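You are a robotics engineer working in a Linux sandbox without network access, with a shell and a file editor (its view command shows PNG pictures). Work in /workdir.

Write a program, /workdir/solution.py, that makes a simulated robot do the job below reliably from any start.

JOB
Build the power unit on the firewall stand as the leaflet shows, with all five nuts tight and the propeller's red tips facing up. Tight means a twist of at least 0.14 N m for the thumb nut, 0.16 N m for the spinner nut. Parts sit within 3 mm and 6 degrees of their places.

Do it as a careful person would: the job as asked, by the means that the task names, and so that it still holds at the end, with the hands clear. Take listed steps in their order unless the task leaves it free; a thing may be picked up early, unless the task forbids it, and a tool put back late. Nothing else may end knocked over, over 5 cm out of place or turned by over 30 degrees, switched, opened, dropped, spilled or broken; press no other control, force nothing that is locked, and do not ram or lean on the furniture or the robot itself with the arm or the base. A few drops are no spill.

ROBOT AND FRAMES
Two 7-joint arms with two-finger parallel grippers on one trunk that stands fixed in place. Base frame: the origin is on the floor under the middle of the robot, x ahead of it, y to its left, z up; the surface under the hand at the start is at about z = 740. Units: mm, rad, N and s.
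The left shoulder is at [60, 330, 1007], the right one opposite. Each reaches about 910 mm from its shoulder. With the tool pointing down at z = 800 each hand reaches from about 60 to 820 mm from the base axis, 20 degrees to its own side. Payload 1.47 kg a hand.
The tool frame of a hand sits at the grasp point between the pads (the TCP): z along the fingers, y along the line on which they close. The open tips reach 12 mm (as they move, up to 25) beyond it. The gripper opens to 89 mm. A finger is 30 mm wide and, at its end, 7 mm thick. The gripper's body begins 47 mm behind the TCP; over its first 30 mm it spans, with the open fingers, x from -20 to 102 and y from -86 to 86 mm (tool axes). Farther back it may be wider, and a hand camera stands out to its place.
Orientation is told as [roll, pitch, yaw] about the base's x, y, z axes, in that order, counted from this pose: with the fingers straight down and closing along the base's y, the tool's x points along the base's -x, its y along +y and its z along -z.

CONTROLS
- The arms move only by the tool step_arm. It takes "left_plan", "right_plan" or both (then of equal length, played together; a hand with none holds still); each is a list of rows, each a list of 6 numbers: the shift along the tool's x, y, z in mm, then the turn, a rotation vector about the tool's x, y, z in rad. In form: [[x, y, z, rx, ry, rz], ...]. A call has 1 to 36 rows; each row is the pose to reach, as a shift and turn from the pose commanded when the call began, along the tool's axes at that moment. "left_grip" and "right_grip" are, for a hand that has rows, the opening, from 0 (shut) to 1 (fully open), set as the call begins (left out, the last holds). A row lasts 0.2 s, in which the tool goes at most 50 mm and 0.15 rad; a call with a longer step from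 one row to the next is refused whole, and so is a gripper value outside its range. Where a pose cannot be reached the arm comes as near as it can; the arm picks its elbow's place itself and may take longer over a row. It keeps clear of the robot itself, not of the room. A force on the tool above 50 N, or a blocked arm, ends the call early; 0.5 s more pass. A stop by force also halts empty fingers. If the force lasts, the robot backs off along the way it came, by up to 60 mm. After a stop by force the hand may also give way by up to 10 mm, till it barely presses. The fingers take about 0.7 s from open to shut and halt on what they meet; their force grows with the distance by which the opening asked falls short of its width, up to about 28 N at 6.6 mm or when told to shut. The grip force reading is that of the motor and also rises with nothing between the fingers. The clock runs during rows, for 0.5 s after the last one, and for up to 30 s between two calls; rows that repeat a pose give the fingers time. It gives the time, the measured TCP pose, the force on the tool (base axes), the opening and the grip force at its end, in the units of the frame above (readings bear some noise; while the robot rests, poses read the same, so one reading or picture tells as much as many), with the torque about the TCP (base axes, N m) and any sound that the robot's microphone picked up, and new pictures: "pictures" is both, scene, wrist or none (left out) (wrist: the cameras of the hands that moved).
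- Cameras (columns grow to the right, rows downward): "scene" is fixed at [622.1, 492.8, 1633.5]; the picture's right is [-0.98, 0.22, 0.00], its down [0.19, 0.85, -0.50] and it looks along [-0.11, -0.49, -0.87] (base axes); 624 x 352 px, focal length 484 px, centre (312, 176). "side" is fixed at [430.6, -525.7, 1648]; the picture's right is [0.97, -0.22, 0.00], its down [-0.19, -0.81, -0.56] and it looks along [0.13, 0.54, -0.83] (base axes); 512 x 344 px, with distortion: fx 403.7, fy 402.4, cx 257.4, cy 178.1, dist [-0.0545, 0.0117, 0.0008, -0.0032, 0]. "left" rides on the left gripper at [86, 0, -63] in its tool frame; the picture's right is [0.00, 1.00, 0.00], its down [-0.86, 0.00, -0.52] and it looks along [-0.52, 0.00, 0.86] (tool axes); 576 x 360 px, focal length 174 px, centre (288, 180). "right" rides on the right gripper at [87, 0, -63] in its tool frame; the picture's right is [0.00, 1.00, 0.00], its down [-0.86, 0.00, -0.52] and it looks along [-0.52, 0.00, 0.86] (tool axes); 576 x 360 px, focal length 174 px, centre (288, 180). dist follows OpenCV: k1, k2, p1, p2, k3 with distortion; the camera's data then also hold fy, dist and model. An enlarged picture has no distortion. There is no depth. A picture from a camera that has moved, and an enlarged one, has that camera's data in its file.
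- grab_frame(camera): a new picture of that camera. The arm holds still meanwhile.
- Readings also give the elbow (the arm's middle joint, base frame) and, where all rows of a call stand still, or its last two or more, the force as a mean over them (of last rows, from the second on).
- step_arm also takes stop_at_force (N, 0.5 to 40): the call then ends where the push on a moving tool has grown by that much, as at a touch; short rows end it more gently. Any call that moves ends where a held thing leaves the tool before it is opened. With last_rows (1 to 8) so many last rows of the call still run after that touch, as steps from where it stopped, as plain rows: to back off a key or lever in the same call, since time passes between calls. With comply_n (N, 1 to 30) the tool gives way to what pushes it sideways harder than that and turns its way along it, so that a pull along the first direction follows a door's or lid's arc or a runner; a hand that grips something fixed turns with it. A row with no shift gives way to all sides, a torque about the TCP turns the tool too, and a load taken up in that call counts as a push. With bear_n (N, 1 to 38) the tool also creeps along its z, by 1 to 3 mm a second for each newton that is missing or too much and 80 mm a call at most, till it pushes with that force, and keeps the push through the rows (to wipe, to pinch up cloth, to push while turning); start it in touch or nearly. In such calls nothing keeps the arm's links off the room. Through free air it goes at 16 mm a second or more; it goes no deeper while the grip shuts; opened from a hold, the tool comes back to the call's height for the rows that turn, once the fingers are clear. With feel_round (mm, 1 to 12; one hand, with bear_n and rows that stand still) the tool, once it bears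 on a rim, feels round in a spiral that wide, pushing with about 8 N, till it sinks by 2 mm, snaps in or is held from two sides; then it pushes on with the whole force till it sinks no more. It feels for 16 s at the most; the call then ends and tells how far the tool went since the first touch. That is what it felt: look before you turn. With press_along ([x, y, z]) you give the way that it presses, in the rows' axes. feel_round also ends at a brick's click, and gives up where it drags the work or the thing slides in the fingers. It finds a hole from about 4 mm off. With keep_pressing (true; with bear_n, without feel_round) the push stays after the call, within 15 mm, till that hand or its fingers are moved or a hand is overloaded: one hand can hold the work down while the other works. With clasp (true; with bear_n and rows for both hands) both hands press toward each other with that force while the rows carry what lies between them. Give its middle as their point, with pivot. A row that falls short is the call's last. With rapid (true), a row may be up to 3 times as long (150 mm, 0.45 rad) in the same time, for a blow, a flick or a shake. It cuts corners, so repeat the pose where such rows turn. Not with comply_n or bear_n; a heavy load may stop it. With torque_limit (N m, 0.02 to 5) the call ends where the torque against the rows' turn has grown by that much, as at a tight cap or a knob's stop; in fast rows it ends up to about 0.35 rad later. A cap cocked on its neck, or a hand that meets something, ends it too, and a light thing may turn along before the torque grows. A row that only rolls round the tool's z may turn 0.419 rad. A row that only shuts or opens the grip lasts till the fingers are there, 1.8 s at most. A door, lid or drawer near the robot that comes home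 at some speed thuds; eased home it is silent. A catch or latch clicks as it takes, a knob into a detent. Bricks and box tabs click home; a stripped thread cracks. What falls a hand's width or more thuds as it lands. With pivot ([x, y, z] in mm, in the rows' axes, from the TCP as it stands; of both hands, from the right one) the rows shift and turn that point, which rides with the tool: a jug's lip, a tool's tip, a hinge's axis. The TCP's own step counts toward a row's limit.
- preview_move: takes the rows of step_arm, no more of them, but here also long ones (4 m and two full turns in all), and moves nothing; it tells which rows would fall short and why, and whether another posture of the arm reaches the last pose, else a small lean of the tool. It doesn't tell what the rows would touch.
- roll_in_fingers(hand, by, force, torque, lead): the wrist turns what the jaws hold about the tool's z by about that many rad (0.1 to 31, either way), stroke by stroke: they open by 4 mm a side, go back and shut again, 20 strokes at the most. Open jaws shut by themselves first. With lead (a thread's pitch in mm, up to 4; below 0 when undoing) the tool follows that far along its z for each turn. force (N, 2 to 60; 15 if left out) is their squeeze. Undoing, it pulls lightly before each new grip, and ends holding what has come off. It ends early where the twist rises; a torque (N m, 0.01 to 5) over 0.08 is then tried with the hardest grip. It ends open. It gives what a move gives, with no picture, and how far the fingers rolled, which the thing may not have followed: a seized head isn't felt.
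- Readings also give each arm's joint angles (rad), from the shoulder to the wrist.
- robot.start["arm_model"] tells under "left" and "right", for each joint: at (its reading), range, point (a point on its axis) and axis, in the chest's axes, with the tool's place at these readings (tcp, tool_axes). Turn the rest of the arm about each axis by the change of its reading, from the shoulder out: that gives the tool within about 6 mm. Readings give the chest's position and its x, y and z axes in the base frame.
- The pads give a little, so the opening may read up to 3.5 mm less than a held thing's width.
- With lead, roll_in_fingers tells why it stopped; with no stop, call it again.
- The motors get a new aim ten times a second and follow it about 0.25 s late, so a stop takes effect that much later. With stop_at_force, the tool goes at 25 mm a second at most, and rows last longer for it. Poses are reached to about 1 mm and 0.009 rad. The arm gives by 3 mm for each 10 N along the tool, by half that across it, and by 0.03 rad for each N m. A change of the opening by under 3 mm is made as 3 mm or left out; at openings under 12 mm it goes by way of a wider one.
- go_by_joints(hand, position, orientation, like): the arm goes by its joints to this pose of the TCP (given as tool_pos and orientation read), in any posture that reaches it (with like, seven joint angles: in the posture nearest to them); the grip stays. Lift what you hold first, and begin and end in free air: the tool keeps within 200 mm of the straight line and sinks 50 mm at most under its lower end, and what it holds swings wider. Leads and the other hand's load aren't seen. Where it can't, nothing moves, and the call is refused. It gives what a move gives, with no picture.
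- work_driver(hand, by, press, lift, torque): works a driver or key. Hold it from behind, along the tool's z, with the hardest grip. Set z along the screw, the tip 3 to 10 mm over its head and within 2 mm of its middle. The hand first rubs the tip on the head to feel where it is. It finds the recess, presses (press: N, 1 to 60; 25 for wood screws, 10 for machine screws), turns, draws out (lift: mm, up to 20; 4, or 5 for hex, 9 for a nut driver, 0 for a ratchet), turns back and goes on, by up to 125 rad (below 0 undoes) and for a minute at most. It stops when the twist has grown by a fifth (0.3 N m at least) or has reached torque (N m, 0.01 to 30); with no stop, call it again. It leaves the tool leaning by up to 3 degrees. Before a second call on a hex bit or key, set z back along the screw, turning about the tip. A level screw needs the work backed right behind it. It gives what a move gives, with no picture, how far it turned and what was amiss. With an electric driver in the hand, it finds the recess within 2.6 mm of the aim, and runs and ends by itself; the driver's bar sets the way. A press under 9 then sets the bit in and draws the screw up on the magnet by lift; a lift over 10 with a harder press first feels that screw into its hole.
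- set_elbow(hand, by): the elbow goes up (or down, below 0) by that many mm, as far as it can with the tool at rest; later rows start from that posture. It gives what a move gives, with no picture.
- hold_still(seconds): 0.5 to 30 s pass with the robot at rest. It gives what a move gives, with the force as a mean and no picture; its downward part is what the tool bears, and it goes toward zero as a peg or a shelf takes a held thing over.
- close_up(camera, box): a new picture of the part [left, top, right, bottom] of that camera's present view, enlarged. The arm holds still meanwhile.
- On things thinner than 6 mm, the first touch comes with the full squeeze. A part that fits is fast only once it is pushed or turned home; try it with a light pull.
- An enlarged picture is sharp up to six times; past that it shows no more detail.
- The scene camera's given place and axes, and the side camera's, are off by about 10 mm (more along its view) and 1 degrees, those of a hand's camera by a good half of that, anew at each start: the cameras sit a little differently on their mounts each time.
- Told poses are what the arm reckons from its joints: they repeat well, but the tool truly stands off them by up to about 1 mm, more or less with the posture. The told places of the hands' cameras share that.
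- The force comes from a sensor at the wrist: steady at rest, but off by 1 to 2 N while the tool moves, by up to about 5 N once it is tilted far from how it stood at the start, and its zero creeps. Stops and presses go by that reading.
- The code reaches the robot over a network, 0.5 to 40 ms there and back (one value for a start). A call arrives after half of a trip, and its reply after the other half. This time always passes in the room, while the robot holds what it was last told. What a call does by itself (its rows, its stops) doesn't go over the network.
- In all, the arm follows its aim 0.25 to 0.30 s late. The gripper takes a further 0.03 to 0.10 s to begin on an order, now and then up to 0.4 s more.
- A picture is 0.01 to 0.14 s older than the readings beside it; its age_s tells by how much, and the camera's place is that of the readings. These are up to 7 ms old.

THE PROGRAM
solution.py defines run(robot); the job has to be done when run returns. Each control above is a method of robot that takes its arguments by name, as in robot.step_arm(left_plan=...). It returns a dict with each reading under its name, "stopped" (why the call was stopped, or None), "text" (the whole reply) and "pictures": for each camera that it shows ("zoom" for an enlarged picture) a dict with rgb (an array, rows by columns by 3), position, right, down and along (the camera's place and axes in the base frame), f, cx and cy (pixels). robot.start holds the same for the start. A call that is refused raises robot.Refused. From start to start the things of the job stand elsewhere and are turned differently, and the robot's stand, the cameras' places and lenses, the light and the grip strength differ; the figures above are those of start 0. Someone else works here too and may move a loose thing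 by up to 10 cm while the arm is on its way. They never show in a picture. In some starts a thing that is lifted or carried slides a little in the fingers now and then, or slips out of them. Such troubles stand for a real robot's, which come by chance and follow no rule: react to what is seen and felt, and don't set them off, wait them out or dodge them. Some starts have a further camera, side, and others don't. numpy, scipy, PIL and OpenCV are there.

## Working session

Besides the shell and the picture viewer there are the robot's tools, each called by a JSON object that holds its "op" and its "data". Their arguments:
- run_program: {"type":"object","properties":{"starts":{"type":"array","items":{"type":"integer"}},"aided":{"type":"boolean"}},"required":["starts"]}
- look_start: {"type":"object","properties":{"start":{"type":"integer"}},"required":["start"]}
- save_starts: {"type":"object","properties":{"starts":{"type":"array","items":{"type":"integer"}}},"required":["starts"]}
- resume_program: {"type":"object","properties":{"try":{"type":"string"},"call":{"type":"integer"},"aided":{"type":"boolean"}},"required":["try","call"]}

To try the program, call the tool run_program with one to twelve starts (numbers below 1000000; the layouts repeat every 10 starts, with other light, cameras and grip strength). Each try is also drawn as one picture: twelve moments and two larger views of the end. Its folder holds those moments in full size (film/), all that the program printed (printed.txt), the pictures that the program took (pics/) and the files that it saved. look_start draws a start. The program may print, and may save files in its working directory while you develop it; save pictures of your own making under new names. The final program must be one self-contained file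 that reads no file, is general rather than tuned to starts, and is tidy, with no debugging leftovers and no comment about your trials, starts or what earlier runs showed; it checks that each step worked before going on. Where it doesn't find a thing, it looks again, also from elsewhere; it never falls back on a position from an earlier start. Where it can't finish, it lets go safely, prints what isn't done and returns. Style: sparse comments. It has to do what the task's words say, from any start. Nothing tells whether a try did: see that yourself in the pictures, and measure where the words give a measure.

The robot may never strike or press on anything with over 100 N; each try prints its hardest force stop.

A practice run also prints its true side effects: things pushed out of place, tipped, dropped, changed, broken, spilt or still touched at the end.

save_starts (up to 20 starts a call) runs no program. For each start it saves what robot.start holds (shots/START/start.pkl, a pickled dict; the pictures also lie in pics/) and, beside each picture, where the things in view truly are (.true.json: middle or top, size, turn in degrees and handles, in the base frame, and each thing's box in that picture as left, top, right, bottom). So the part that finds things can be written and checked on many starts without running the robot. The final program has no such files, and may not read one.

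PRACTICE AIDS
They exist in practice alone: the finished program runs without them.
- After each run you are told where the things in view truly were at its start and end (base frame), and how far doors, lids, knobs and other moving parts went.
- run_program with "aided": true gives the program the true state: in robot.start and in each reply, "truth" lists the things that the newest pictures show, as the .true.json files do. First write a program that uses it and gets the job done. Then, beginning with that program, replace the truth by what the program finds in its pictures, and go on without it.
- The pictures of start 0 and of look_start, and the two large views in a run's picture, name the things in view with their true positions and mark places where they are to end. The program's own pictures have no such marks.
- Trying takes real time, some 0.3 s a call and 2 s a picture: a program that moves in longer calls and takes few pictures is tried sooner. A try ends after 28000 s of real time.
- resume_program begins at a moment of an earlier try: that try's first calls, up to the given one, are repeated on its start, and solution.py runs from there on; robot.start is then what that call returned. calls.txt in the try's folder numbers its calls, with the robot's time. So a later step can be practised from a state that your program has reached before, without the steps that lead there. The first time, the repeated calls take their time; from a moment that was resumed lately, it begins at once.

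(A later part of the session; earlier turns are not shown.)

{"op": "run_program", "data": {"starts": [20,21,22,23,24,25,26,27,28,29,30,32], "aided": true}}

```text
start 20: the program ran to its end; ended at 60 s after 81 calls; force stops 0; side effects: none; picture: runs/010_start20/film.png
truly, at the start (base frame, mm): speed controller middle [534.0, 211.0, 747.0], turned 26.0 degrees; standoff middle [447.0, -150.0, 752.0], turned 146.0 degrees; standoff middle [589.0, -212.0, 752.0], turned 147.0 degrees; standoff middle [475.0, 168.0, 752.0], turned 7.0 degrees; standoff middle [431.0, -51.0, 752.0], turned -56.0 degrees; outrunner motor middle [747.0, -180.0, 786.0], turned -107.0 degrees; round cowl middle [697.0, 182.0, 784.0], turned 29.0 degrees; propeller driver middle [740.0, -323.0, 745.0], turned 77.0 degrees; wooden propeller middle [630.0, -275.0, 768.0], turned -90.0 degrees; propeller washer middle [501.0, -96.0, 758.0], turned -90.0 degrees; thumb nut middle [443.0, -110.0, 746.0], turned 97.0 degrees; thumb nut middle [549.0, 129.0, 749.0], turned 2.0 degrees; thumb nut middle [361.0, -31.0, 746.0], turned -170.0 degrees; thumb nut middle [392.0, 131.0, 746.0], turned 23.0 degrees; spinner nut middle [623.0, -164.0, 752.0], turned 12.0 degrees; peg board middle [525.0, 0.0, 749.0], turned -90.0 degrees
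truly, at the end (base frame, mm): speed controller middle [534.0, 211.0, 747.0], turned 26.0 degrees; standoff middle [447.0, -150.0, 752.0], turned 146.0 degrees; standoff middle [589.0, -212.0, 752.0], turned 147.0 degrees; standoff middle [475.0, 168.0, 752.0], turned 7.0 degrees; standoff middle [431.0, -51.0, 752.0], turned -56.0 degrees; outrunner motor middle [747.0, -180.0, 786.0], turned -107.0 degrees; round cowl middle [697.0, 182.0, 784.0], turned 29.0 degrees; propeller driver middle [740.0, -323.0, 745.0], turned 77.0 degrees; wooden propeller middle [630.0, -275.0, 768.0], turned -90.0 degrees; propeller washer middle [501.0, -96.0, 758.0], turned -90.0 degrees; thumb nut middle [443.0, -110.0, 746.0], turned 97.0 degrees; thumb nut middle [549.0, 129.0, 749.0], turned 2.0 degrees; thumb nut middle [361.0, -31.0, 746.0], turned -170.0 degrees; thumb nut middle [392.0, 131.0, 746.0], turned 23.0 degrees; spinner nut middle [623.0, -164.0, 752.0], turned 12.0 degrees; peg board middle [525.0, 0.0, 749.0], turned -90.0 degrees
[0 0s] [array([687.6 ,  -1.18,  -7.7 ,  -0.  ]), array([676.82,  -4.13,  -7.74,   0.01]), None]
calib left 6 [-0.9  -2.29 -1.06] [ 0.26 -0.31  0.23] [690.66  -0.73  -0.     0.  ] 0.888671875
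calib right 6 [-3.45  2.6  -5.78] [-0.15  0.22 -0.16] [688.15  -0.99  -0.    -0.  ] 0.9037698412698413
[81 60s] real 187.767

start 21: the program ran to its end; ended at 61 s after 86 calls; force stops 0; side effects: none; picture: runs/010_start21/film.png
truly, at the start (base frame, mm): speed controller middle [403.0, 79.0, 747.0], turned -70.0 degrees; standoff middle [410.0, -64.0, 752.0], turned 45.0 degrees; standoff middle [792.0, -113.0, 752.0], turned 156.0 degrees; standoff middle [592.0, 100.0, 752.0], turned -55.0 degrees; standoff middle [536.0, 238.0, 752.0], turned 0.0 degrees; outrunner motor middle [746.0, -227.0, 786.0], turned -180.0 degrees; round cowl middle [708.0, 149.0, 784.0], turned -86.0 degrees; propeller driver middle [587.0, 55.0, 745.0], turned -61.0 degrees; wooden propeller middle [556.0, -340.0, 768.0], turned -85.0 degrees; propeller washer middle [497.0, -183.0, 758.0], turned -88.0 degrees; thumb nut middle [533.0, -67.0, 754.0], turned 13.0 degrees; thumb nut middle [482.0, 95.0, 746.0], turned 106.0 degrees; thumb nut middle [592.0, 139.0, 746.0], turned -118.0 degrees; thumb nut middle [363.0, -61.0, 746.0], turned -25.0 degrees; spinner nut middle [426.0, -169.0, 752.0], turned -18.0 degrees; peg board middle [518.0, -86.0, 749.0], turned -88.0 degrees
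truly, at the end (base frame, mm): speed controller middle [403.0, 79.0, 747.0], turned -70.0 degrees; standoff middle [410.0, -64.0, 752.0], turned 45.0 degrees; standoff middle [792.0, -113.0, 752.0], turned 156.0 degrees; standoff middle [592.0, 100.0, 752.0], turned -55.0 degrees; standoff middle [536.0, 238.0, 752.0], turned 0.0 degrees; outrunner motor middle [746.0, -227.0, 786.0], turned -180.0 degrees; round cowl middle [708.0, 149.0, 784.0], turned -86.0 degrees; propeller driver middle [587.0, 55.0, 745.0], turned -61.0 degrees; wooden propeller middle [556.0, -340.0, 768.0], turned -85.0 degrees; propeller washer middle [497.0, -183.0, 758.0], turned -88.0 degrees; thumb nut middle [533.0, -67.0, 754.0], turned 13.0 degrees; thumb nut middle [482.0, 95.0, 746.0], turned 106.0 degrees; thumb nut middle [592.0, 139.0, 746.0], turned -118.0 degrees; thumb nut middle [363.0, -61.0, 746.0], turned -25.0 degrees; spinner nut middle [426.0, -169.0, 752.0], turned -18.0 degrees; peg board middle [518.0, -86.0, 749.0], turned -88.0 degrees
[0 0s] [array([685.37, -54.08,   3.87,  -0.01]), None, array([695.5 , -41.59,  -4.14,   0.  ])]
calib left 6 [-1.81 -1.96 -5.62] [ 0.16 -0.51 -0.03] [689.58 -49.29  -0.     0.  ] 0.8818272095332671
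calib right 6 [5.74 2.58 0.4 ] [ 0.38 -0.17 -0.2 ] [688.97 -49.4    0.     0.  ] 0.9073886639676113
[86 61s] real 175.96

start 22: the program ran to its end; ended at 61 s after 83 calls; force stops 0; side effects: none; picture: runs/010_start22/film.png
truly, at the start (base frame, mm): speed controller middle [543.0, 259.0, 747.0], turned -164.0 degrees; standoff middle [493.0, 130.0, 752.0], turned 34.0 degrees; standoff middle [604.0, 222.0, 752.0], turned 161.0 degrees; standoff middle [446.0, 122.0, 752.0], turned 132.0 degrees; standoff middle [559.0, -177.0, 752.0], turned 143.0 degrees; outrunner motor middle [798.0, -177.0, 786.0], turned 95.0 degrees; round cowl middle [737.0, 246.0, 784.0], turned -14.0 degrees; propeller driver middle [672.0, -149.0, 745.0], turned 57.0 degrees; wooden propeller middle [598.0, -275.0, 768.0], turned -95.0 degrees; propeller washer middle [551.0, -96.0, 758.0], turned -90.0 degrees; thumb nut middle [716.0, 118.0, 746.0], turned -3.0 degrees; thumb nut middle [635.0, 65.0, 749.0], turned 101.0 degrees; thumb nut middle [455.0, -157.0, 746.0], turned -136.0 degrees; thumb nut middle [618.0, -155.0, 746.0], turned -51.0 degrees; spinner nut middle [617.0, -213.0, 752.0], turned 43.0 degrees; peg board middle [575.0, 0.0, 749.0], turned -90.0 degrees
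truly, at the end (base frame, mm): speed controller middle [543.0, 259.0, 747.0], turned -164.0 degrees; standoff middle [493.0, 130.0, 752.0], turned 34.0 degrees; standoff middle [604.0, 222.0, 752.0], turned 161.0 degrees; standoff middle [446.0, 122.0, 752.0], turned 132.0 degrees; standoff middle [559.0, -177.0, 752.0], turned 143.0 degrees; outrunner motor middle [798.0, -177.0, 786.0], turned 95.0 degrees; round cowl middle [737.0, 246.0, 784.0], turned -14.0 degrees; propeller driver middle [672.0, -149.0, 745.0], turned 57.0 degrees; wooden propeller middle [598.0, -275.0, 768.0], turned -95.0 degrees; propeller washer middle [551.0, -96.0, 758.0], turned -90.0 degrees; thumb nut middle [716.0, 118.0, 746.0], turned -3.0 degrees; thumb nut middle [635.0, 65.0, 749.0], turned 101.0 degrees; thumb nut middle [455.0, -157.0, 746.0], turned -136.0 degrees; thumb nut middle [618.0, -155.0, 746.0], turned -51.0 degrees; spinner nut middle [617.0, -213.0, 752.0], turned 43.0 degrees; propeller rest middle [598.0, -275.0, 755.0], turned -95.0 degrees
[0 0s] [None, array([737.21,  -6.12,  -1.05,  -0.02]), None]
calib left 6 [ 1.09  5.2  -1.8 ] [-0.01 -0.1   0.32] [739.94  -1.12  -0.    -0.  ] 0.8679050567595459
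calib right 6 [ 1.66 -3.38 -7.09] [0.11 0.15 0.9 ] [739.86  -0.15   0.    -0.  ] 0.8119059529764883
[83 61s] real 164.541

start 23: the program ran to its end; ended at 60 s after 85 calls; force stops 0; side effects: none; picture: runs/010_start23/film.png
truly, at the start (base frame, mm): speed controller middle [440.0, 121.0, 747.0], turned 79.0 degrees; standoff middle [633.0, -185.0, 752.0], turned 7.0 degrees; standoff middle [795.0, 99.0, 752.0], turned 48.0 degrees; standoff middle [576.0, -182.0, 752.0], turned 22.0 degrees; standoff middle [413.0, -77.0, 752.0], turned -146.0 degrees; outrunner motor middle [720.0, -225.0, 786.0], turned -90.0 degrees; round cowl middle [683.0, 168.0, 784.0], turned -7.0 degrees; propeller driver middle [807.0, -122.0, 745.0], turned 101.0 degrees; wooden propeller middle [631.0, -338.0, 768.0], turned -88.0 degrees; propeller washer middle [501.0, -146.0, 758.0], turned -90.0 degrees; thumb nut middle [541.0, -233.0, 746.0], turned -146.0 degrees; thumb nut middle [585.0, 13.0, 746.0], turned -150.0 degrees; thumb nut middle [587.0, -77.0, 746.0], turned 16.0 degrees; thumb nut middle [462.0, 232.0, 746.0], turned -129.0 degrees; spinner nut middle [449.0, -226.0, 752.0], turned 150.0 degrees; main wheel middle [515.0, -411.0, 771.0], turned -90.0 degrees
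truly, at the end (base frame, mm): speed controller middle [440.0, 121.0, 747.0], turned 79.0 degrees; standoff middle [633.0, -185.0, 752.0], turned 7.0 degrees; standoff middle [795.0, 99.0, 752.0], turned 48.0 degrees; standoff middle [576.0, -182.0, 752.0], turned 22.0 degrees; standoff middle [413.0, -77.0, 752.0], turned -146.0 degrees; outrunner motor middle [720.0, -225.0, 786.0], turned -90.0 degrees; round cowl middle [683.0, 168.0, 784.0], turned -7.0 degrees; propeller driver middle [807.0, -122.0, 745.0], turned 101.0 degrees; wooden propeller middle [631.0, -338.0, 768.0], turned -88.0 degrees; propeller washer middle [501.0, -146.0, 758.0], turned -90.0 degrees; thumb nut middle [541.0, -233.0, 746.0], turned -146.0 degrees; thumb nut middle [585.0, 13.0, 746.0], turned -150.0 degrees; thumb nut middle [587.0, -77.0, 746.0], turned 16.0 degrees; thumb nut middle [462.0, 232.0, 746.0], turned -129.0 degrees; spinner nut middle [449.0, -226.0, 752.0], turned 150.0 degrees; peg board middle [525.0, -50.0, 749.0], turned -90.0 degrees
[0 0s] [array([683.49, -56.22,   4.24,   0.14]), array([714.18, -50.9 ,   7.07,  -0.01]), array([684.15, -39.5 ,   7.44,   0.01])]
calib left 6 [-3.78  2.06  4.15] [ 0.11 -0.05  0.29] [691.29 -47.83  -0.     0.  ] 0.8441692466460269
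calib right 6 [ 5.14 -2.26  7.36] [-0.83 -0.07 -0.07] [692.81 -50.88   0.     0.  ] 0.8026998961578401
[85 60s] real 190.952

start 24: the program ran to its end; ended at 61 s after 81 calls; force stops 0; side effects: none; picture: runs/010_start24/film.png
truly, at the start (base frame, mm): speed controller middle [472.0, 192.0, 747.0], turned -89.0 degrees; standoff middle [501.0, -12.0, 760.0], turned 141.0 degrees; standoff middle [582.0, 57.0, 752.0], turned 75.0 degrees; standoff middle [756.0, 53.0, 752.0], turned 86.0 degrees; standoff middle [806.0, -132.0, 752.0], turned 67.0 degrees; outrunner motor middle [668.0, -216.0, 786.0], turned 178.0 degrees; round cowl middle [656.0, 168.0, 784.0], turned -96.0 degrees; propeller driver middle [447.0, 35.0, 745.0], turned 65.0 degrees; wooden propeller middle [555.0, -338.0, 768.0], turned -96.0 degrees; propeller washer middle [507.0, -174.0, 758.0], turned -89.0 degrees; thumb nut middle [508.0, -117.0, 754.0], turned 37.0 degrees; thumb nut middle [541.0, 227.0, 746.0], turned -176.0 degrees; thumb nut middle [419.0, -23.0, 746.0], turned 178.0 degrees; thumb nut middle [764.0, -226.0, 746.0], turned 79.0 degrees; spinner nut middle [422.0, -147.0, 752.0], turned 74.0 degrees; peg board middle [529.0, -78.0, 749.0], turned -89.0 degrees
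truly, at the end (base frame, mm): speed controller middle [472.0, 192.0, 747.0], turned -89.0 degrees; standoff middle [501.0, -12.0, 760.0], turned 141.0 degrees; standoff middle [582.0, 57.0, 752.0], turned 75.0 degrees; standoff middle [756.0, 53.0, 752.0], turned 86.0 degrees; standoff middle [806.0, -132.0, 752.0], turned 67.0 degrees; outrunner motor middle [668.0, -216.0, 786.0], turned 178.0 degrees; round cowl middle [656.0, 168.0, 784.0], turned -96.0 degrees; propeller driver middle [447.0, 35.0, 745.0], turned 65.0 degrees; wooden propeller middle [555.0, -338.0, 768.0], turned -96.0 degrees; propeller washer middle [507.0, -174.0, 758.0], turned -89.0 degrees; thumb nut middle [508.0, -117.0, 754.0], turned 37.0 degrees; thumb nut middle [541.0, 227.0, 746.0], turned -176.0 degrees; thumb nut middle [419.0, -23.0, 746.0], turned 178.0 degrees; thumb nut middle [764.0, -226.0, 746.0], turned 79.0 degrees; spinner nut middle [422.0, -147.0, 752.0], turned 74.0 degrees; peg board middle [529.0, -78.0, 749.0], turned -89.0 degrees
[0 0s] [array([689.  , -44.17,   7.42,   0.01]), array([707.6 , -58.57,   3.58,  -0.06]), array([683.46, -42.99,  -3.24,   0.02])]
calib left 5 [-0.69 -0.59 -9.17] [-0.31 -0.06 -0.46] [689.65 -50.01  -0.     0.  ] 0.8936046511627908
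calib right 2 [-2.89 -4.95  7.46] [-0.14 -0.04 -1.22] [689.18 -49.63   0.     0.03] 0.6807228915662651
[81 60s] real 167.396

start 25: the program ran to its end; ended at 61 s after 81 calls; force stops 0; side effects: none; picture: runs/010_start25/film.png
truly, at the start (base frame, mm): speed controller middle [435.0, -73.0, 747.0], turned -42.0 degrees; standoff middle [420.0, -165.0, 752.0], turned -57.0 degrees; standoff middle [622.0, 201.0, 752.0], turned 7.0 degrees; standoff middle [549.0, 128.0, 752.0], turned 76.0 degrees; standoff middle [816.0, -87.0, 752.0], turned 136.0 degrees; outrunner motor middle [668.0, -219.0, 786.0], turned -100.0 degrees; round cowl middle [726.0, 134.0, 784.0], turned 89.0 degrees; propeller driver middle [441.0, 15.0, 745.0], turned -101.0 degrees; wooden propeller middle [545.0, -320.0, 768.0], turned -90.0 degrees; propeller washer middle [511.0, -155.0, 758.0], turned -89.0 degrees; thumb nut middle [372.0, 58.0, 746.0], turned -78.0 degrees; thumb nut middle [617.0, 103.0, 746.0], turned -30.0 degrees; thumb nut middle [509.0, 187.0, 746.0], turned -86.0 degrees; thumb nut middle [558.0, 195.0, 746.0], turned 23.0 degrees; spinner nut middle [556.0, -240.0, 752.0], turned -96.0 degrees; peg board middle [534.0, -58.0, 749.0], turned -89.0 degrees
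truly, at the end (base frame, mm): speed controller middle [435.0, -73.0, 747.0], turned -42.0 degrees; standoff middle [420.0, -165.0, 752.0], turned -57.0 degrees; standoff middle [622.0, 201.0, 752.0], turned 7.0 degrees; standoff middle [549.0, 128.0, 752.0], turned 76.0 degrees; standoff middle [816.0, -87.0, 752.0], turned 136.0 degrees; outrunner motor middle [668.0, -219.0, 786.0], turned -100.0 degrees; round cowl middle [726.0, 134.0, 784.0], turned 89.0 degrees; propeller driver middle [441.0, 15.0, 745.0], turned -101.0 degrees; wooden propeller middle [545.0, -320.0, 768.0], turned -90.0 degrees; propeller washer middle [511.0, -155.0, 758.0], turned -89.0 degrees; thumb nut middle [372.0, 58.0, 746.0], turned -78.0 degrees; thumb nut middle [617.0, 103.0, 746.0], turned -30.0 degrees; thumb nut middle [509.0, 187.0, 746.0], turned -86.0 degrees; thumb nut middle [558.0, 195.0, 746.0], turned 23.0 degrees; spinner nut middle [556.0, -240.0, 752.0], turned -96.0 degrees; propeller rest middle [545.0, -320.0, 755.0], turned -90.0 degrees
[0 0s] [array([691.96, -52.18,  -1.05,  -0.01]), array([688.41, -71.37,   9.81,  -0.  ]), None]
calib left 6 [ 0.94 -6.03  3.01] [-0.53  0.56  0.24] [690.02 -50.77  -0.    -0.  ] 0.891851106639839
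calib right 6 [ 2.03 -3.96 -2.2 ] [-0.16  0.   -0.23] [688.4  -50.39   0.     0.  ] 0.9102564102564102
[81 61s] real 192.927

start 26: the program ran to its end; ended at 62 s after 81 calls; force stops 0; side effects: none; picture: runs/010_start26/film.png
truly, at the start (base frame, mm): speed controller middle [574.0, 212.0, 747.0], turned 58.0 degrees; standoff middle [485.0, 68.0, 752.0], turned 161.0 degrees; standoff middle [428.0, 97.0, 752.0], turned 58.0 degrees; standoff middle [627.0, -212.0, 752.0], turned 78.0 degrees; standoff middle [654.0, 119.0, 752.0], turned -26.0 degrees; outrunner motor middle [794.0, -151.0, 786.0], turned 4.0 degrees; round cowl middle [734.0, 241.0, 784.0], turned 107.0 degrees; propeller driver middle [519.0, -158.0, 745.0], turned -7.0 degrees; wooden propeller middle [661.0, -285.0, 768.0], turned -92.0 degrees; propeller washer middle [551.0, -96.0, 758.0], turned -90.0 degrees; thumb nut middle [556.0, -49.0, 754.0], turned 36.0 degrees; thumb nut middle [494.0, -37.0, 746.0], turned 2.0 degrees; thumb nut middle [431.0, 33.0, 746.0], turned -154.0 degrees; thumb nut middle [424.0, -106.0, 746.0], turned -99.0 degrees; spinner nut middle [694.0, -191.0, 752.0], turned 19.0 degrees; peg board middle [575.0, 0.0, 749.0], turned -90.0 degrees
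truly, at the end (base frame, mm): speed controller middle [574.0, 212.0, 747.0], turned 58.0 degrees; standoff middle [485.0, 68.0, 752.0], turned 161.0 degrees; standoff middle [428.0, 97.0, 752.0], turned 58.0 degrees; standoff middle [627.0, -212.0, 752.0], turned 78.0 degrees; standoff middle [654.0, 119.0, 752.0], turned -26.0 degrees; outrunner motor middle [794.0, -151.0, 786.0], turned 4.0 degrees; round cowl middle [734.0, 241.0, 784.0], turned 107.0 degrees; propeller driver middle [519.0, -158.0, 745.0], turned -7.0 degrees; wooden propeller middle [661.0, -285.0, 768.0], turned -92.0 degrees; propeller washer middle [551.0, -96.0, 758.0], turned -90.0 degrees; thumb nut middle [556.0, -49.0, 754.0], turned 36.0 degrees; thumb nut middle [494.0, -37.0, 746.0], turned 2.0 degrees; thumb nut middle [431.0, 33.0, 746.0], turned -154.0 degrees; thumb nut middle [424.0, -106.0, 746.0], turned -99.0 degrees; spinner nut middle [694.0, -191.0, 752.0], turned 19.0 degrees; peg board middle [575.0, 0.0, 749.0], turned -90.0 degrees
[0 0s] [array([730.14,  -1.18,   2.05,  -0.03]), array([745.5 ,  -2.13,  -3.33,  -0.03]), None]
calib left 6 [-0.82 -2.34 -6.28] [-0.13 -0.21  0.05] [740.21  -0.23  -0.     0.  ] 0.7260891337005508
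calib right 5 [-1.26  5.   -1.32] [0.27 0.15 0.23] [738.98  -0.37   0.     0.  ] 0.8019925280199253
[81 61s] real 176.793

start 27: the program ran to its end; ended at 61 s after 83 calls; force stops 0; side effects: none; picture: runs/010_start27/film.png
truly, at the start (base frame, mm): speed controller middle [569.0, 127.0, 747.0], turned -171.0 degrees; standoff middle [511.0, 259.0, 752.0], turned 150.0 degrees; standoff middle [479.0, 135.0, 752.0], turned -65.0 degrees; standoff middle [423.0, 54.0, 752.0], turned -33.0 degrees; standoff middle [537.0, -51.0, 760.0], turned 27.0 degrees; outrunner motor middle [720.0, -215.0, 786.0], turned -27.0 degrees; round cowl middle [704.0, 217.0, 784.0], turned 90.0 degrees; propeller driver middle [714.0, 102.0, 745.0], turned 113.0 degrees; wooden propeller middle [632.0, -324.0, 768.0], turned -89.0 degrees; propeller washer middle [501.0, -128.0, 758.0], turned -93.0 degrees; thumb nut middle [589.0, 206.0, 746.0], turned -1.0 degrees; thumb nut middle [510.0, 97.0, 749.0], turned -1.0 degrees; thumb nut middle [601.0, -210.0, 746.0], turned -22.0 degrees; thumb nut middle [372.0, -7.0, 746.0], turned -63.0 degrees; spinner nut middle [523.0, -248.0, 752.0], turned 178.0 degrees; peg board middle [530.0, -33.0, 749.0], turned -93.0 degrees
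truly, at the end (base frame, mm): speed controller middle [569.0, 127.0, 747.0], turned -171.0 degrees; standoff middle [511.0, 259.0, 752.0], turned 150.0 degrees; standoff middle [479.0, 135.0, 752.0], turned -65.0 degrees; standoff middle [423.0, 54.0, 752.0], turned -33.0 degrees; standoff middle [537.0, -51.0, 760.0], turned 27.0 degrees; outrunner motor middle [720.0, -215.0, 786.0], turned -27.0 degrees; round cowl middle [704.0, 217.0, 784.0], turned 90.0 degrees; propeller driver middle [714.0, 102.0, 745.0], turned 113.0 degrees; wooden propeller middle [632.0, -324.0, 768.0], turned -89.0 degrees; propeller washer middle [501.0, -128.0, 758.0], turned -93.0 degrees; thumb nut middle [589.0, 206.0, 746.0], turned -1.0 degrees; thumb nut middle [510.0, 97.0, 749.0], turned -1.0 degrees; thumb nut middle [601.0, -210.0, 746.0], turned -22.0 degrees; thumb nut middle [372.0, -7.0, 746.0], turned -63.0 degrees; spinner nut middle [523.0, -248.0, 752.0], turned 178.0 degrees; main wheel middle [515.0, -411.0, 771.0], turned -90.0 degrees
[0 0s] [array([691.46, -55.81,  -8.09,   0.  ]), array([676.46, -53.19,  -5.95,   0.02]), array([692.13, -45.22,  -4.05,   0.17])]
calib left 4 [-1.09 -0.77 -9.51] [ 0.25 -0.3  -0.29] [690.04 -50.36  -0.     0.  ] 0.8856932153392331
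calib right 6 [ 3.57 -0.86 -7.3 ] [-0.24  0.37 -0.35] [688.9  -49.05   0.     0.  ] 0.9066339066339066
[83 61s] real 195.226

start 28: the program ran to its end; ended at 61 s after 83 calls; force stops 0; side effects: none; picture: runs/010_start28/film.png
truly, at the start (base frame, mm): speed controller middle [538.0, 130.0, 747.0], turned -14.0 degrees; standoff middle [449.0, 34.0, 752.0], turned -131.0 degrees; standoff middle [588.0, 76.0, 752.0], turned 92.0 degrees; standoff middle [521.0, 2.0, 760.0], turned -81.0 degrees; standoff middle [412.0, 108.0, 752.0], turned 40.0 degrees; outrunner motor middle [692.0, -228.0, 786.0], turned -86.0 degrees; round cowl middle [696.0, 141.0, 784.0], turned -91.0 degrees; propeller driver middle [723.0, -380.0, 745.0], turned 80.0 degrees; wooden propeller middle [636.0, -351.0, 768.0], turned -89.0 degrees; propeller washer middle [501.0, -146.0, 758.0], turned -90.0 degrees; thumb nut middle [591.0, -195.0, 746.0], turned -13.0 degrees; thumb nut middle [505.0, 223.0, 746.0], turned 101.0 degrees; thumb nut middle [427.0, -22.0, 746.0], turned 38.0 degrees; thumb nut middle [415.0, -189.0, 746.0], turned 17.0 degrees; spinner nut middle [545.0, -252.0, 752.0], turned -77.0 degrees; main wheel middle [515.0, -411.0, 771.0], turned -90.0 degrees
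truly, at the end (base frame, mm): speed controller middle [538.0, 130.0, 747.0], turned -14.0 degrees; standoff middle [449.0, 34.0, 752.0], turned -131.0 degrees; standoff middle [588.0, 76.0, 752.0], turned 92.0 degrees; standoff middle [521.0, 2.0, 760.0], turned -81.0 degrees; standoff middle [412.0, 108.0, 752.0], turned 40.0 degrees; outrunner motor middle [692.0, -228.0, 786.0], turned -86.0 degrees; round cowl middle [696.0, 141.0, 784.0], turned -91.0 degrees; propeller driver middle [723.0, -380.0, 745.0], turned 80.0 degrees; wooden propeller middle [636.0, -351.0, 768.0], turned -89.0 degrees; propeller washer middle [501.0, -146.0, 758.0], turned -90.0 degrees; thumb nut middle [591.0, -195.0, 746.0], turned -13.0 degrees; thumb nut middle [505.0, 223.0, 746.0], turned 101.0 degrees; thumb nut middle [427.0, -22.0, 746.0], turned 38.0 degrees; thumb nut middle [415.0, -189.0, 746.0], turned 17.0 degrees; spinner nut middle [545.0, -252.0, 752.0], turned -77.0 degrees; peg board middle [525.0, -50.0, 749.0], turned -90.0 degrees
[0 0s] [None, array([687.84, -45.55,   6.63,   0.02]), None]
calib left 6 [4.11 4.15 3.35] [0.07 0.23 0.17] [690.86 -49.76  -0.     0.  ] 0.8634496919917864
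calib right 6 [4.82 1.58 1.26] [-0.07  0.05 -0.38] [689.73 -50.86   0.     0.  ] 0.830352580480327
[83 61s] real 192.17

start 29: the program ran to its end; ended at 62 s after 82 calls; force stops 0; side effects: none; picture: runs/010_start29/film.png
truly, at the start (base frame, mm): speed controller middle [520.0, 15.0, 747.0], turned 9.0 degrees; standoff middle [388.0, -254.0, 752.0], turned -168.0 degrees; standoff middle [441.0, -165.0, 752.0], turned 116.0 degrees; standoff middle [639.0, -271.0, 752.0], turned 20.0 degrees; standoff middle [611.0, -356.0, 752.0], turned -180.0 degrees; outrunner motor middle [729.0, -325.0, 786.0], turned -89.0 degrees; round cowl middle [726.0, 41.0, 784.0], turned -89.0 degrees; propeller driver middle [713.0, -484.0, 745.0], turned -46.0 degrees; wooden propeller middle [628.0, -430.0, 768.0], turned -89.0 degrees; propeller washer middle [501.0, -246.0, 758.0], turned -90.0 degrees; thumb nut middle [591.0, 91.0, 746.0], turned 164.0 degrees; thumb nut middle [475.0, 80.0, 746.0], turned 57.0 degrees; thumb nut middle [488.0, -104.0, 754.0], turned -163.0 degrees; thumb nut middle [513.0, -331.0, 746.0], turned -54.0 degrees; spinner nut middle [430.0, -338.0, 752.0], turned -84.0 degrees; peg board middle [525.0, -150.0, 749.0], turned -90.0 degrees
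truly, at the end (base frame, mm): speed controller middle [520.0, 15.0, 747.0], turned 9.0 degrees; standoff middle [388.0, -254.0, 752.0], turned -168.0 degrees; standoff middle [441.0, -165.0, 752.0], turned 116.0 degrees; standoff middle [639.0, -271.0, 752.0], turned 20.0 degrees; standoff middle [611.0, -356.0, 752.0], turned -180.0 degrees; outrunner motor middle [729.0, -325.0, 786.0], turned -89.0 degrees; round cowl middle [726.0, 41.0, 784.0], turned -89.0 degrees; propeller driver middle [713.0, -484.0, 745.0], turned -46.0 degrees; wooden propeller middle [628.0, -430.0, 768.0], turned -89.0 degrees; propeller washer middle [501.0, -246.0, 758.0], turned -90.0 degrees; thumb nut middle [591.0, 91.0, 746.0], turned 164.0 degrees; thumb nut middle [475.0, 80.0, 746.0], turned 57.0 degrees; thumb nut middle [488.0, -104.0, 754.0], turned -163.0 degrees; thumb nut middle [513.0, -331.0, 746.0], turned -54.0 degrees; spinner nut middle [430.0, -338.0, 752.0], turned -84.0 degrees; peg board middle [525.0, -150.0, 749.0], turned -90.0 degrees
[0 0s] [array([ 686.44, -152.37,    3.43,   -0.01]), array([ 673.8 , -160.85,   -4.36,    0.01]), array([ 691.91, -147.07,    2.72,   -1.51])]
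calib left 4 [-2.31 -1.69 -7.39] [0.1  0.23 0.63] [ 690.17 -149.34   -0.      0.  ] 0.8648860958366065
calib right 6 [1.75 5.29 3.8 ] [ 0.31 -0.35 -0.89] [ 691.17 -151.26    0.      0.  ] 0.8722077922077922
[82 62s] real 194.698

start 30: the program ran to its end; ended at 59 s after 81 calls; force stops 0; side effects: none; picture: runs/010_start30/film.png
truly, at the start (base frame, mm): speed controller middle [534.0, 211.0, 747.0], turned 26.0 degrees; standoff middle [447.0, -150.0, 752.0], turned 146.0 degrees; standoff middle [589.0, -212.0, 752.0], turned 147.0 degrees; standoff middle [475.0, 169.0, 752.0], turned 7.0 degrees; standoff middle [431.0, -51.0, 752.0], turned -56.0 degrees; outrunner motor middle [748.0, -180.0, 786.0], turned -107.0 degrees; round cowl middle [697.0, 182.0, 784.0], turned 29.0 degrees; propeller driver middle [740.0, -323.0, 745.0], turned 77.0 degrees; wooden propeller middle [630.0, -275.0, 768.0], turned -90.0 degrees; propeller washer middle [501.0, -96.0, 758.0], turned -90.0 degrees; thumb nut middle [443.0, -109.0, 746.0], turned 98.0 degrees; thumb nut middle [549.0, 129.0, 749.0], turned 2.0 degrees; thumb nut middle [361.0, -31.0, 746.0], turned -170.0 degrees; thumb nut middle [392.0, 131.0, 746.0], turned 23.0 degrees; spinner nut middle [624.0, -164.0, 752.0], turned 12.0 degrees; peg board middle [525.0, 0.0, 749.0], turned -90.0 degrees
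truly, at the end (base frame, mm): speed controller middle [534.0, 211.0, 747.0], turned 26.0 degrees; standoff middle [447.0, -150.0, 752.0], turned 146.0 degrees; standoff middle [589.0, -212.0, 752.0], turned 147.0 degrees; standoff middle [475.0, 169.0, 752.0], turned 7.0 degrees; standoff middle [431.0, -51.0, 752.0], turned -56.0 degrees; outrunner motor middle [748.0, -180.0, 786.0], turned -107.0 degrees; round cowl middle [697.0, 182.0, 784.0], turned 29.0 degrees; propeller driver middle [740.0, -323.0, 745.0], turned 77.0 degrees; wooden propeller middle [630.0, -275.0, 768.0], turned -90.0 degrees; propeller washer middle [501.0, -96.0, 758.0], turned -90.0 degrees; thumb nut middle [443.0, -109.0, 746.0], turned 98.0 degrees; thumb nut middle [549.0, 129.0, 749.0], turned 2.0 degrees; thumb nut middle [361.0, -31.0, 746.0], turned -170.0 degrees; thumb nut middle [392.0, 131.0, 746.0], turned 23.0 degrees; spinner nut middle [624.0, -164.0, 752.0], turned 12.0 degrees; main wheel middle [515.0, -361.0, 771.0], turned -90.0 degrees
[0 0s] [array([688.04,  -3.27, -10.38,   0.  ]), array([690.23,  -8.01,  -5.13,   0.01]), array([685.72,   9.36,  -3.95,  -0.  ])]
calib left 6 [-5.15  4.83 -1.04] [-0.18 -0.07  0.14] [690.78   2.19  -0.     0.  ] 0.8113590263691683
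calib right 2 [ 1.25  8.67 -9.77] [ 0.28  0.39 -0.06] [692.43  -1.6    0.     0.  ] 0.9142441860465116
[81 59s] real 193.316

start 32: the program ran to its end; ended at 63 s after 83 calls; force stops 0; side effects: none; picture: runs/010_start32/film.png
truly, at the start (base frame, mm): speed controller middle [543.0, 259.0, 747.0], turned -164.0 degrees; standoff middle [493.0, 130.0, 752.0], turned 34.0 degrees; standoff middle [604.0, 222.0, 752.0], turned 161.0 degrees; standoff middle [446.0, 122.0, 752.0], turned 132.0 degrees; standoff middle [559.0, -177.0, 752.0], turned 143.0 degrees; outrunner motor middle [798.0, -177.0, 786.0], turned 95.0 degrees; round cowl middle [737.0, 246.0, 784.0], turned -14.0 degrees; propeller driver middle [672.0, -149.0, 745.0], turned 57.0 degrees; wooden propeller middle [598.0, -275.0, 768.0], turned -95.0 degrees; propeller washer middle [551.0, -96.0, 758.0], turned -90.0 degrees; thumb nut middle [716.0, 118.0, 746.0], turned -3.0 degrees; thumb nut middle [635.0, 65.0, 749.0], turned 101.0 degrees; thumb nut middle [455.0, -157.0, 746.0], turned -136.0 degrees; thumb nut middle [618.0, -155.0, 746.0], turned -51.0 degrees; spinner nut middle [617.0, -213.0, 752.0], turned 43.0 degrees; peg board middle [575.0, 0.0, 749.0], turned -90.0 degrees
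truly, at the end (base frame, mm): speed controller middle [543.0, 259.0, 747.0], turned -164.0 degrees; standoff middle [493.0, 130.0, 752.0], turned 34.0 degrees; standoff middle [604.0, 222.0, 752.0], turned 161.0 degrees; standoff middle [446.0, 122.0, 752.0], turned 132.0 degrees; standoff middle [559.0, -177.0, 752.0], turned 143.0 degrees; outrunner motor middle [798.0, -177.0, 786.0], turned 95.0 degrees; round cowl middle [737.0, 246.0, 784.0], turned -14.0 degrees; propeller driver middle [672.0, -149.0, 745.0], turned 57.0 degrees; wooden propeller middle [598.0, -275.0, 768.0], turned -95.0 degrees; propeller washer middle [551.0, -96.0, 758.0], turned -90.0 degrees; thumb nut middle [716.0, 118.0, 746.0], turned -3.0 degrees; thumb nut middle [635.0, 65.0, 749.0], turned 101.0 degrees; thumb nut middle [455.0, -157.0, 746.0], turned -136.0 degrees; thumb nut middle [618.0, -155.0, 746.0], turned -51.0 degrees; spinner nut middle [617.0, -213.0, 752.0], turned 43.0 degrees; propeller rest middle [598.0, -275.0, 755.0], turned -95.0 degrees
[0 0s] [array([737.19,   3.11,   4.96,   0.  ]), array([733.06,  17.26,   2.93,  -0.01]), None]
calib left 4 [ -2.55  -4.78 -10.18] [0.08 0.53 0.44] [739.58  -0.6   -0.    -0.  ] 0.8819969742813918
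calib right 5 [0.39 0.56 8.18] [-0.15 -0.33  0.06] [741.1   -0.06   0.    -0.  ] 0.89272030651341
[83 62s] real 172.123
```

```bash
cd /workdir; ls; ls dev; wc -l dev/*.py; cat dev/p1_core.py
```

```text
dev
mont.py
pics
runs
shots
solution.py
start0
base0.py
build.py
dbg.py
fake.py
fit0.py
off.py
p1_core.py
p2_hand.py
p3_stand.py
p4_world.py
p5_see.py
p6_job.py
p7_grip.py
shown.py
state.pkl
t_fake.py
t_fk.py
t_ik.py
t_shape.py
x1.py
x2.py
x3.py
   47 dev/base0.py
   16 dev/build.py
   35 dev/dbg.py
   23 dev/fake.py
   61 dev/fit0.py
   23 dev/off.py
  210 dev/p1_core.py
  135 dev/p2_hand.py
   83 dev/p3_stand.py
   85 dev/p4_world.py
  128 dev/p5_see.py
  141 dev/p6_job.py
  184 dev/p7_grip.py
    9 dev/shown.py
   19 dev/t_fake.py
   31 dev/t_fk.py
   13 dev/t_ik.py
   30 dev/t_shape.py
   69 dev/x1.py
  104 dev/x2.py
   20 dev/x3.py
 1466 total
"""Builds the power unit on the firewall stand. Lengths in mm, angles in rad, base frame."""
import itertools

import cv2
import numpy as np
from scipy.spatial.transform import Rotation

TABLE = 740.0
UP = np.array([0.0, 0.0, 1.0])
STRAIGHT_DOWN = np.diag([-1.0, 1.0, -1.0])

# Heights on the stand.
PLATE_Z, LIP_Z, WALL_Z, STUD_Z, MOTOR_Z, NUT_Z = 752.0, 788.0, 796.0, 836.0, 821.0, 824.0
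DRIVER_Z, PROP_Z, WASHER_Z, SPINNER_Z, SHAFT_Z = 874.0, 884.0, 896.0, 900.0, 914.0
STUD_CIRCLE = 60.0


class Failed(Exception):
    """A step did not work out."""


# ---------------------------------------------------------------- geometry

def rot(vector):
    return Rotation.from_rotvec(vector).as_matrix()


def rotvec(matrix):
    return Rotation.from_matrix(matrix).as_rotvec()


def rot_z(angle):
    c, s = np.cos(angle), np.sin(angle)
    return np.array([[c, -s, 0.0], [s, c, 0.0], [0.0, 0.0, 1.0]])


def rot_y(angle):
    c, s = np.cos(angle), np.sin(angle)
    return np.array([[c, 0.0, s], [0.0, 1.0, 0.0], [-s, 0.0, c]])


def tool_axes(yaw, lean):
    """Fingers down, closing line level; a positive lean raises the camera's side."""
    return rot_z(yaw) @ rot_y(lean) @ STRAIGHT_DOWN


def wrap(angle, period=2 * np.pi):
    return (angle + period / 2) % period - period / 2


def heading(angle):
    return np.array([np.cos(angle), np.sin(angle), 0.0])


def bearing(vector):
    return np.arctan2(vector[1], vector[0])


def unit(vector):
    return vector / np.linalg.norm(vector, axis=-1, keepdims=True)


def at_height(point, z):
    return np.array([point[0], point[1], z], float)


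def apart(a, b):
    return np.hypot(a[0] - b[0], a[1] - b[1])


# ---------------------------------------------------------------- pictures and edge fitting

class View:
    """A picture and its camera; mount is the camera's shift and turn from where it is told to be."""

    def __init__(self, picture, mount):
        self.rgb = np.asarray(picture["rgb"])
        self.image = cv2.GaussianBlur(self.rgb.astype(np.float32), (0, 0), 0.8)
        self.size = np.array(self.rgb.shape[1::-1])
        self.f = picture["f"]
        self.centre = np.array([picture["cx"], picture["cy"]]) - 0.5
        self.told_eye = np.array(picture["position"], float)
        axes = np.column_stack([picture[k] for k in ("right", "down", "along")])
        self.told_axes = Rotation.from_matrix(axes).as_matrix()
        self.remount(mount)

    def remount(self, mount):
        self.eye = self.told_eye + self.told_axes @ mount[:3]
        self.axes = self.told_axes @ rot(mount[3:6])

    def project(self, points):
        q = (np.asarray(points, float) - self.eye) @ self.axes
        return self.centre + self.f * q[..., :2] / np.maximum(q[..., 2:], 1.0)

    def on_level(self, pixels, z):
        pixels = (np.asarray(pixels, float) - self.centre) / self.f
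        ray = np.concatenate([pixels, np.ones_like(pixels[..., :1])], -1) @ self.axes.T
        return self.eye + ray * (z - self.eye[2]) / ray[..., 2:]

    def scale(self, point):
        return self.f / max((point - self.eye) @ self.axes[:, 2], 1.0)

    def inside(self, pixels, margin=4):
        return np.all((pixels > margin) & (pixels < self.size - 1 - margin), axis=-1)

    def sample(self, pixels):
        grid = np.asarray(pixels, np.float32)
        flat = grid.reshape(1, -1, 2) if grid.ndim < 3 else grid
        values = cv2.remap(self.image, flat[..., 0], flat[..., 1], cv2.INTER_LINEAR,
                           borderMode=cv2.BORDER_REPLICATE)
        return values.reshape(grid.shape[:-1] + (3,))

    def colours(self, points):
        return self.sample(self.project(points))

    def plan(self, centre, half, step):
        """The level through centre as seen from above: its colours, points and what is in view."""
        ticks = np.arange(-half, half + step / 2, step)
        points = np.stack(np.broadcast_arrays(ticks[:, None], ticks[None, :], 0.0), -1) + centre
        pixels = self.project(points)
        return self.sample(pixels), points, self.inside(pixels, 1)


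def arc(centre, radius, count, middle=0.0, half=np.pi):
    """Outline samples as rows of point and tangent; the inside lies left of the tangent."""
    a = middle + half * (2 * (np.arange(count) + 0.5) / count - 1)
    c, s = np.cos(a), np.sin(a)
    return np.column_stack([centre + radius * np.column_stack([c, s, 0 * a]), -s, c, 0 * a])


def line(start, end, count):
    start, end = np.asarray(start, float), np.asarray(end, float)
    t = (np.arange(count)[:, None] + 0.5) / count
    return np.hstack([start + t * (end - start), np.tile(unit(end - start), (count, 1))])


def flipped(outline):
    return outline * [1, 1, 1, -1, -1, -1]


def placed(outline, origin, axes):
    return np.hstack([outline[:, :3] @ axes.T + origin, outline[:, 3:] @ axes.T])


def outline_pixels(view, outline):
    """Where an outline lies in a picture: pixels, tangents and outward normals."""
    pixels = view.project(outline[:, :3])
    along = view.project(outline[:, :3] + 0.1 * outline[:, 3:]) - pixels
    along /= np.linalg.norm(along, axis=1, keepdims=True) + 1e-9
    return pixels, along, np.column_stack([-along[:, 1], along[:, 0]])


def find_edges(view, outline, reach, contrast=None):
    """The edge next to each sample. contrast: colour weights that grow from outside to inside."""
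    pixels, along, normal = outline_pixels(view, outline)
    steps = np.arange(-reach - 1, reach + 1.01, 0.5)
    grid = pixels[:, None] + normal[:, None] * steps[:, None]
    profile = sum(view.sample(grid + k * along[:, None]) for k in (-1.5, 0.0, 1.5)) / 3
    slope = profile[:, :-2] - profile[:, 2:]
    slope = np.linalg.norm(slope, axis=2) if contrast is None else np.maximum(slope @ contrast, 0)
    middle, steps = slope[:, 1:-1], steps[2:-2]
    peak = (middle >= slope[:, 2:]) & (middle > slope[:, :-2])
    best = np.argmax(peak * np.sqrt(middle) * np.exp(-0.5 * (steps / reach) ** 2), axis=1)
    rows = np.arange(len(pixels))
    a, b, c = (slope[rows, best + k] for k in range(3))
    offset = steps[best] + 0.5 * np.clip(0.5 * (a - c) / (a - 2 * b + c - 1e-9), -1, 1)
    good = peak[rows, best] & (b > 2.5) & view.inside(pixels)
    return pixels + normal * offset[:, None], normal, good * np.minimum(b / 8, 1.0)


def fit_outline(views, model, start, spread, reaches=(6, 4, 2.5, 2), contrast=None):
    """Fits model(parameters, view) to the pictures' edges; spread is how far each parameter may be off.

    Gives the parameters and the share of the samples in view that lie on an edge.
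    """
    start, spread = np.array(start, float), np.array(spread, float)
    x = np.zeros(len(start))
    for reach in reaches:
        edges = [find_edges(v, model(start + x * spread, v), reach, contrast) for v in views]
        found, normal, trust = (np.concatenate(part) for part in zip(*edges))

        def misfit(x):
            pixels = [v.project(model(start + x * spread, v)[:, :3]) for v in views]
            return np.sum((np.concatenate(pixels) - found) * normal, axis=1)

        miss = misfit(x)
        slopes = np.column_stack([(misfit(x + 0.01 * e) - miss) / 0.01 for e in np.eye(len(x))])
        step = np.zeros(len(x))
        for width in reach * np.array([1.0, 0.6, 0.4, 0.25, 0.25, 0.25]):
            weight = trust / (1 + ((miss + slopes @ step) / width) ** 2) ** 2
            weighted = slopes.T * weight
            step = np.linalg.solve(weighted @ slopes + np.eye(len(x)), -weighted @ miss - x)
        x = x + step
    on_edge = (np.abs(misfit(x)) < 0.9) & (trust > 0)
    in_view = sum(v.inside(v.project(model(start + x * spread, v)[:, :3])).sum() for v in views)
    return start + x * spread, on_edge.sum() / max(in_view, 1)


def edge_scores(view, outline, shifts, gap, contrast=None):
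    """How well an outline lies on edges at each of the shifts."""
    _, _, normal = outline_pixels(view, outline)
    pixels = view.project(outline[None, :, :3] + shifts[:, None])
    step = view.sample(pixels - gap * normal) - view.sample(pixels + gap * normal)
    step = np.linalg.norm(step, axis=2) if contrast is None else np.maximum(step @ contrast, 0)
    return np.mean(step / (step + 15.0) * view.inside(pixels, 1), axis=1)


def level_grid(half, step):
    ticks = np.arange(-half, half + step / 2, step)
    return np.array([[x, y, 0.0] for x in ticks for y in ticks])
```

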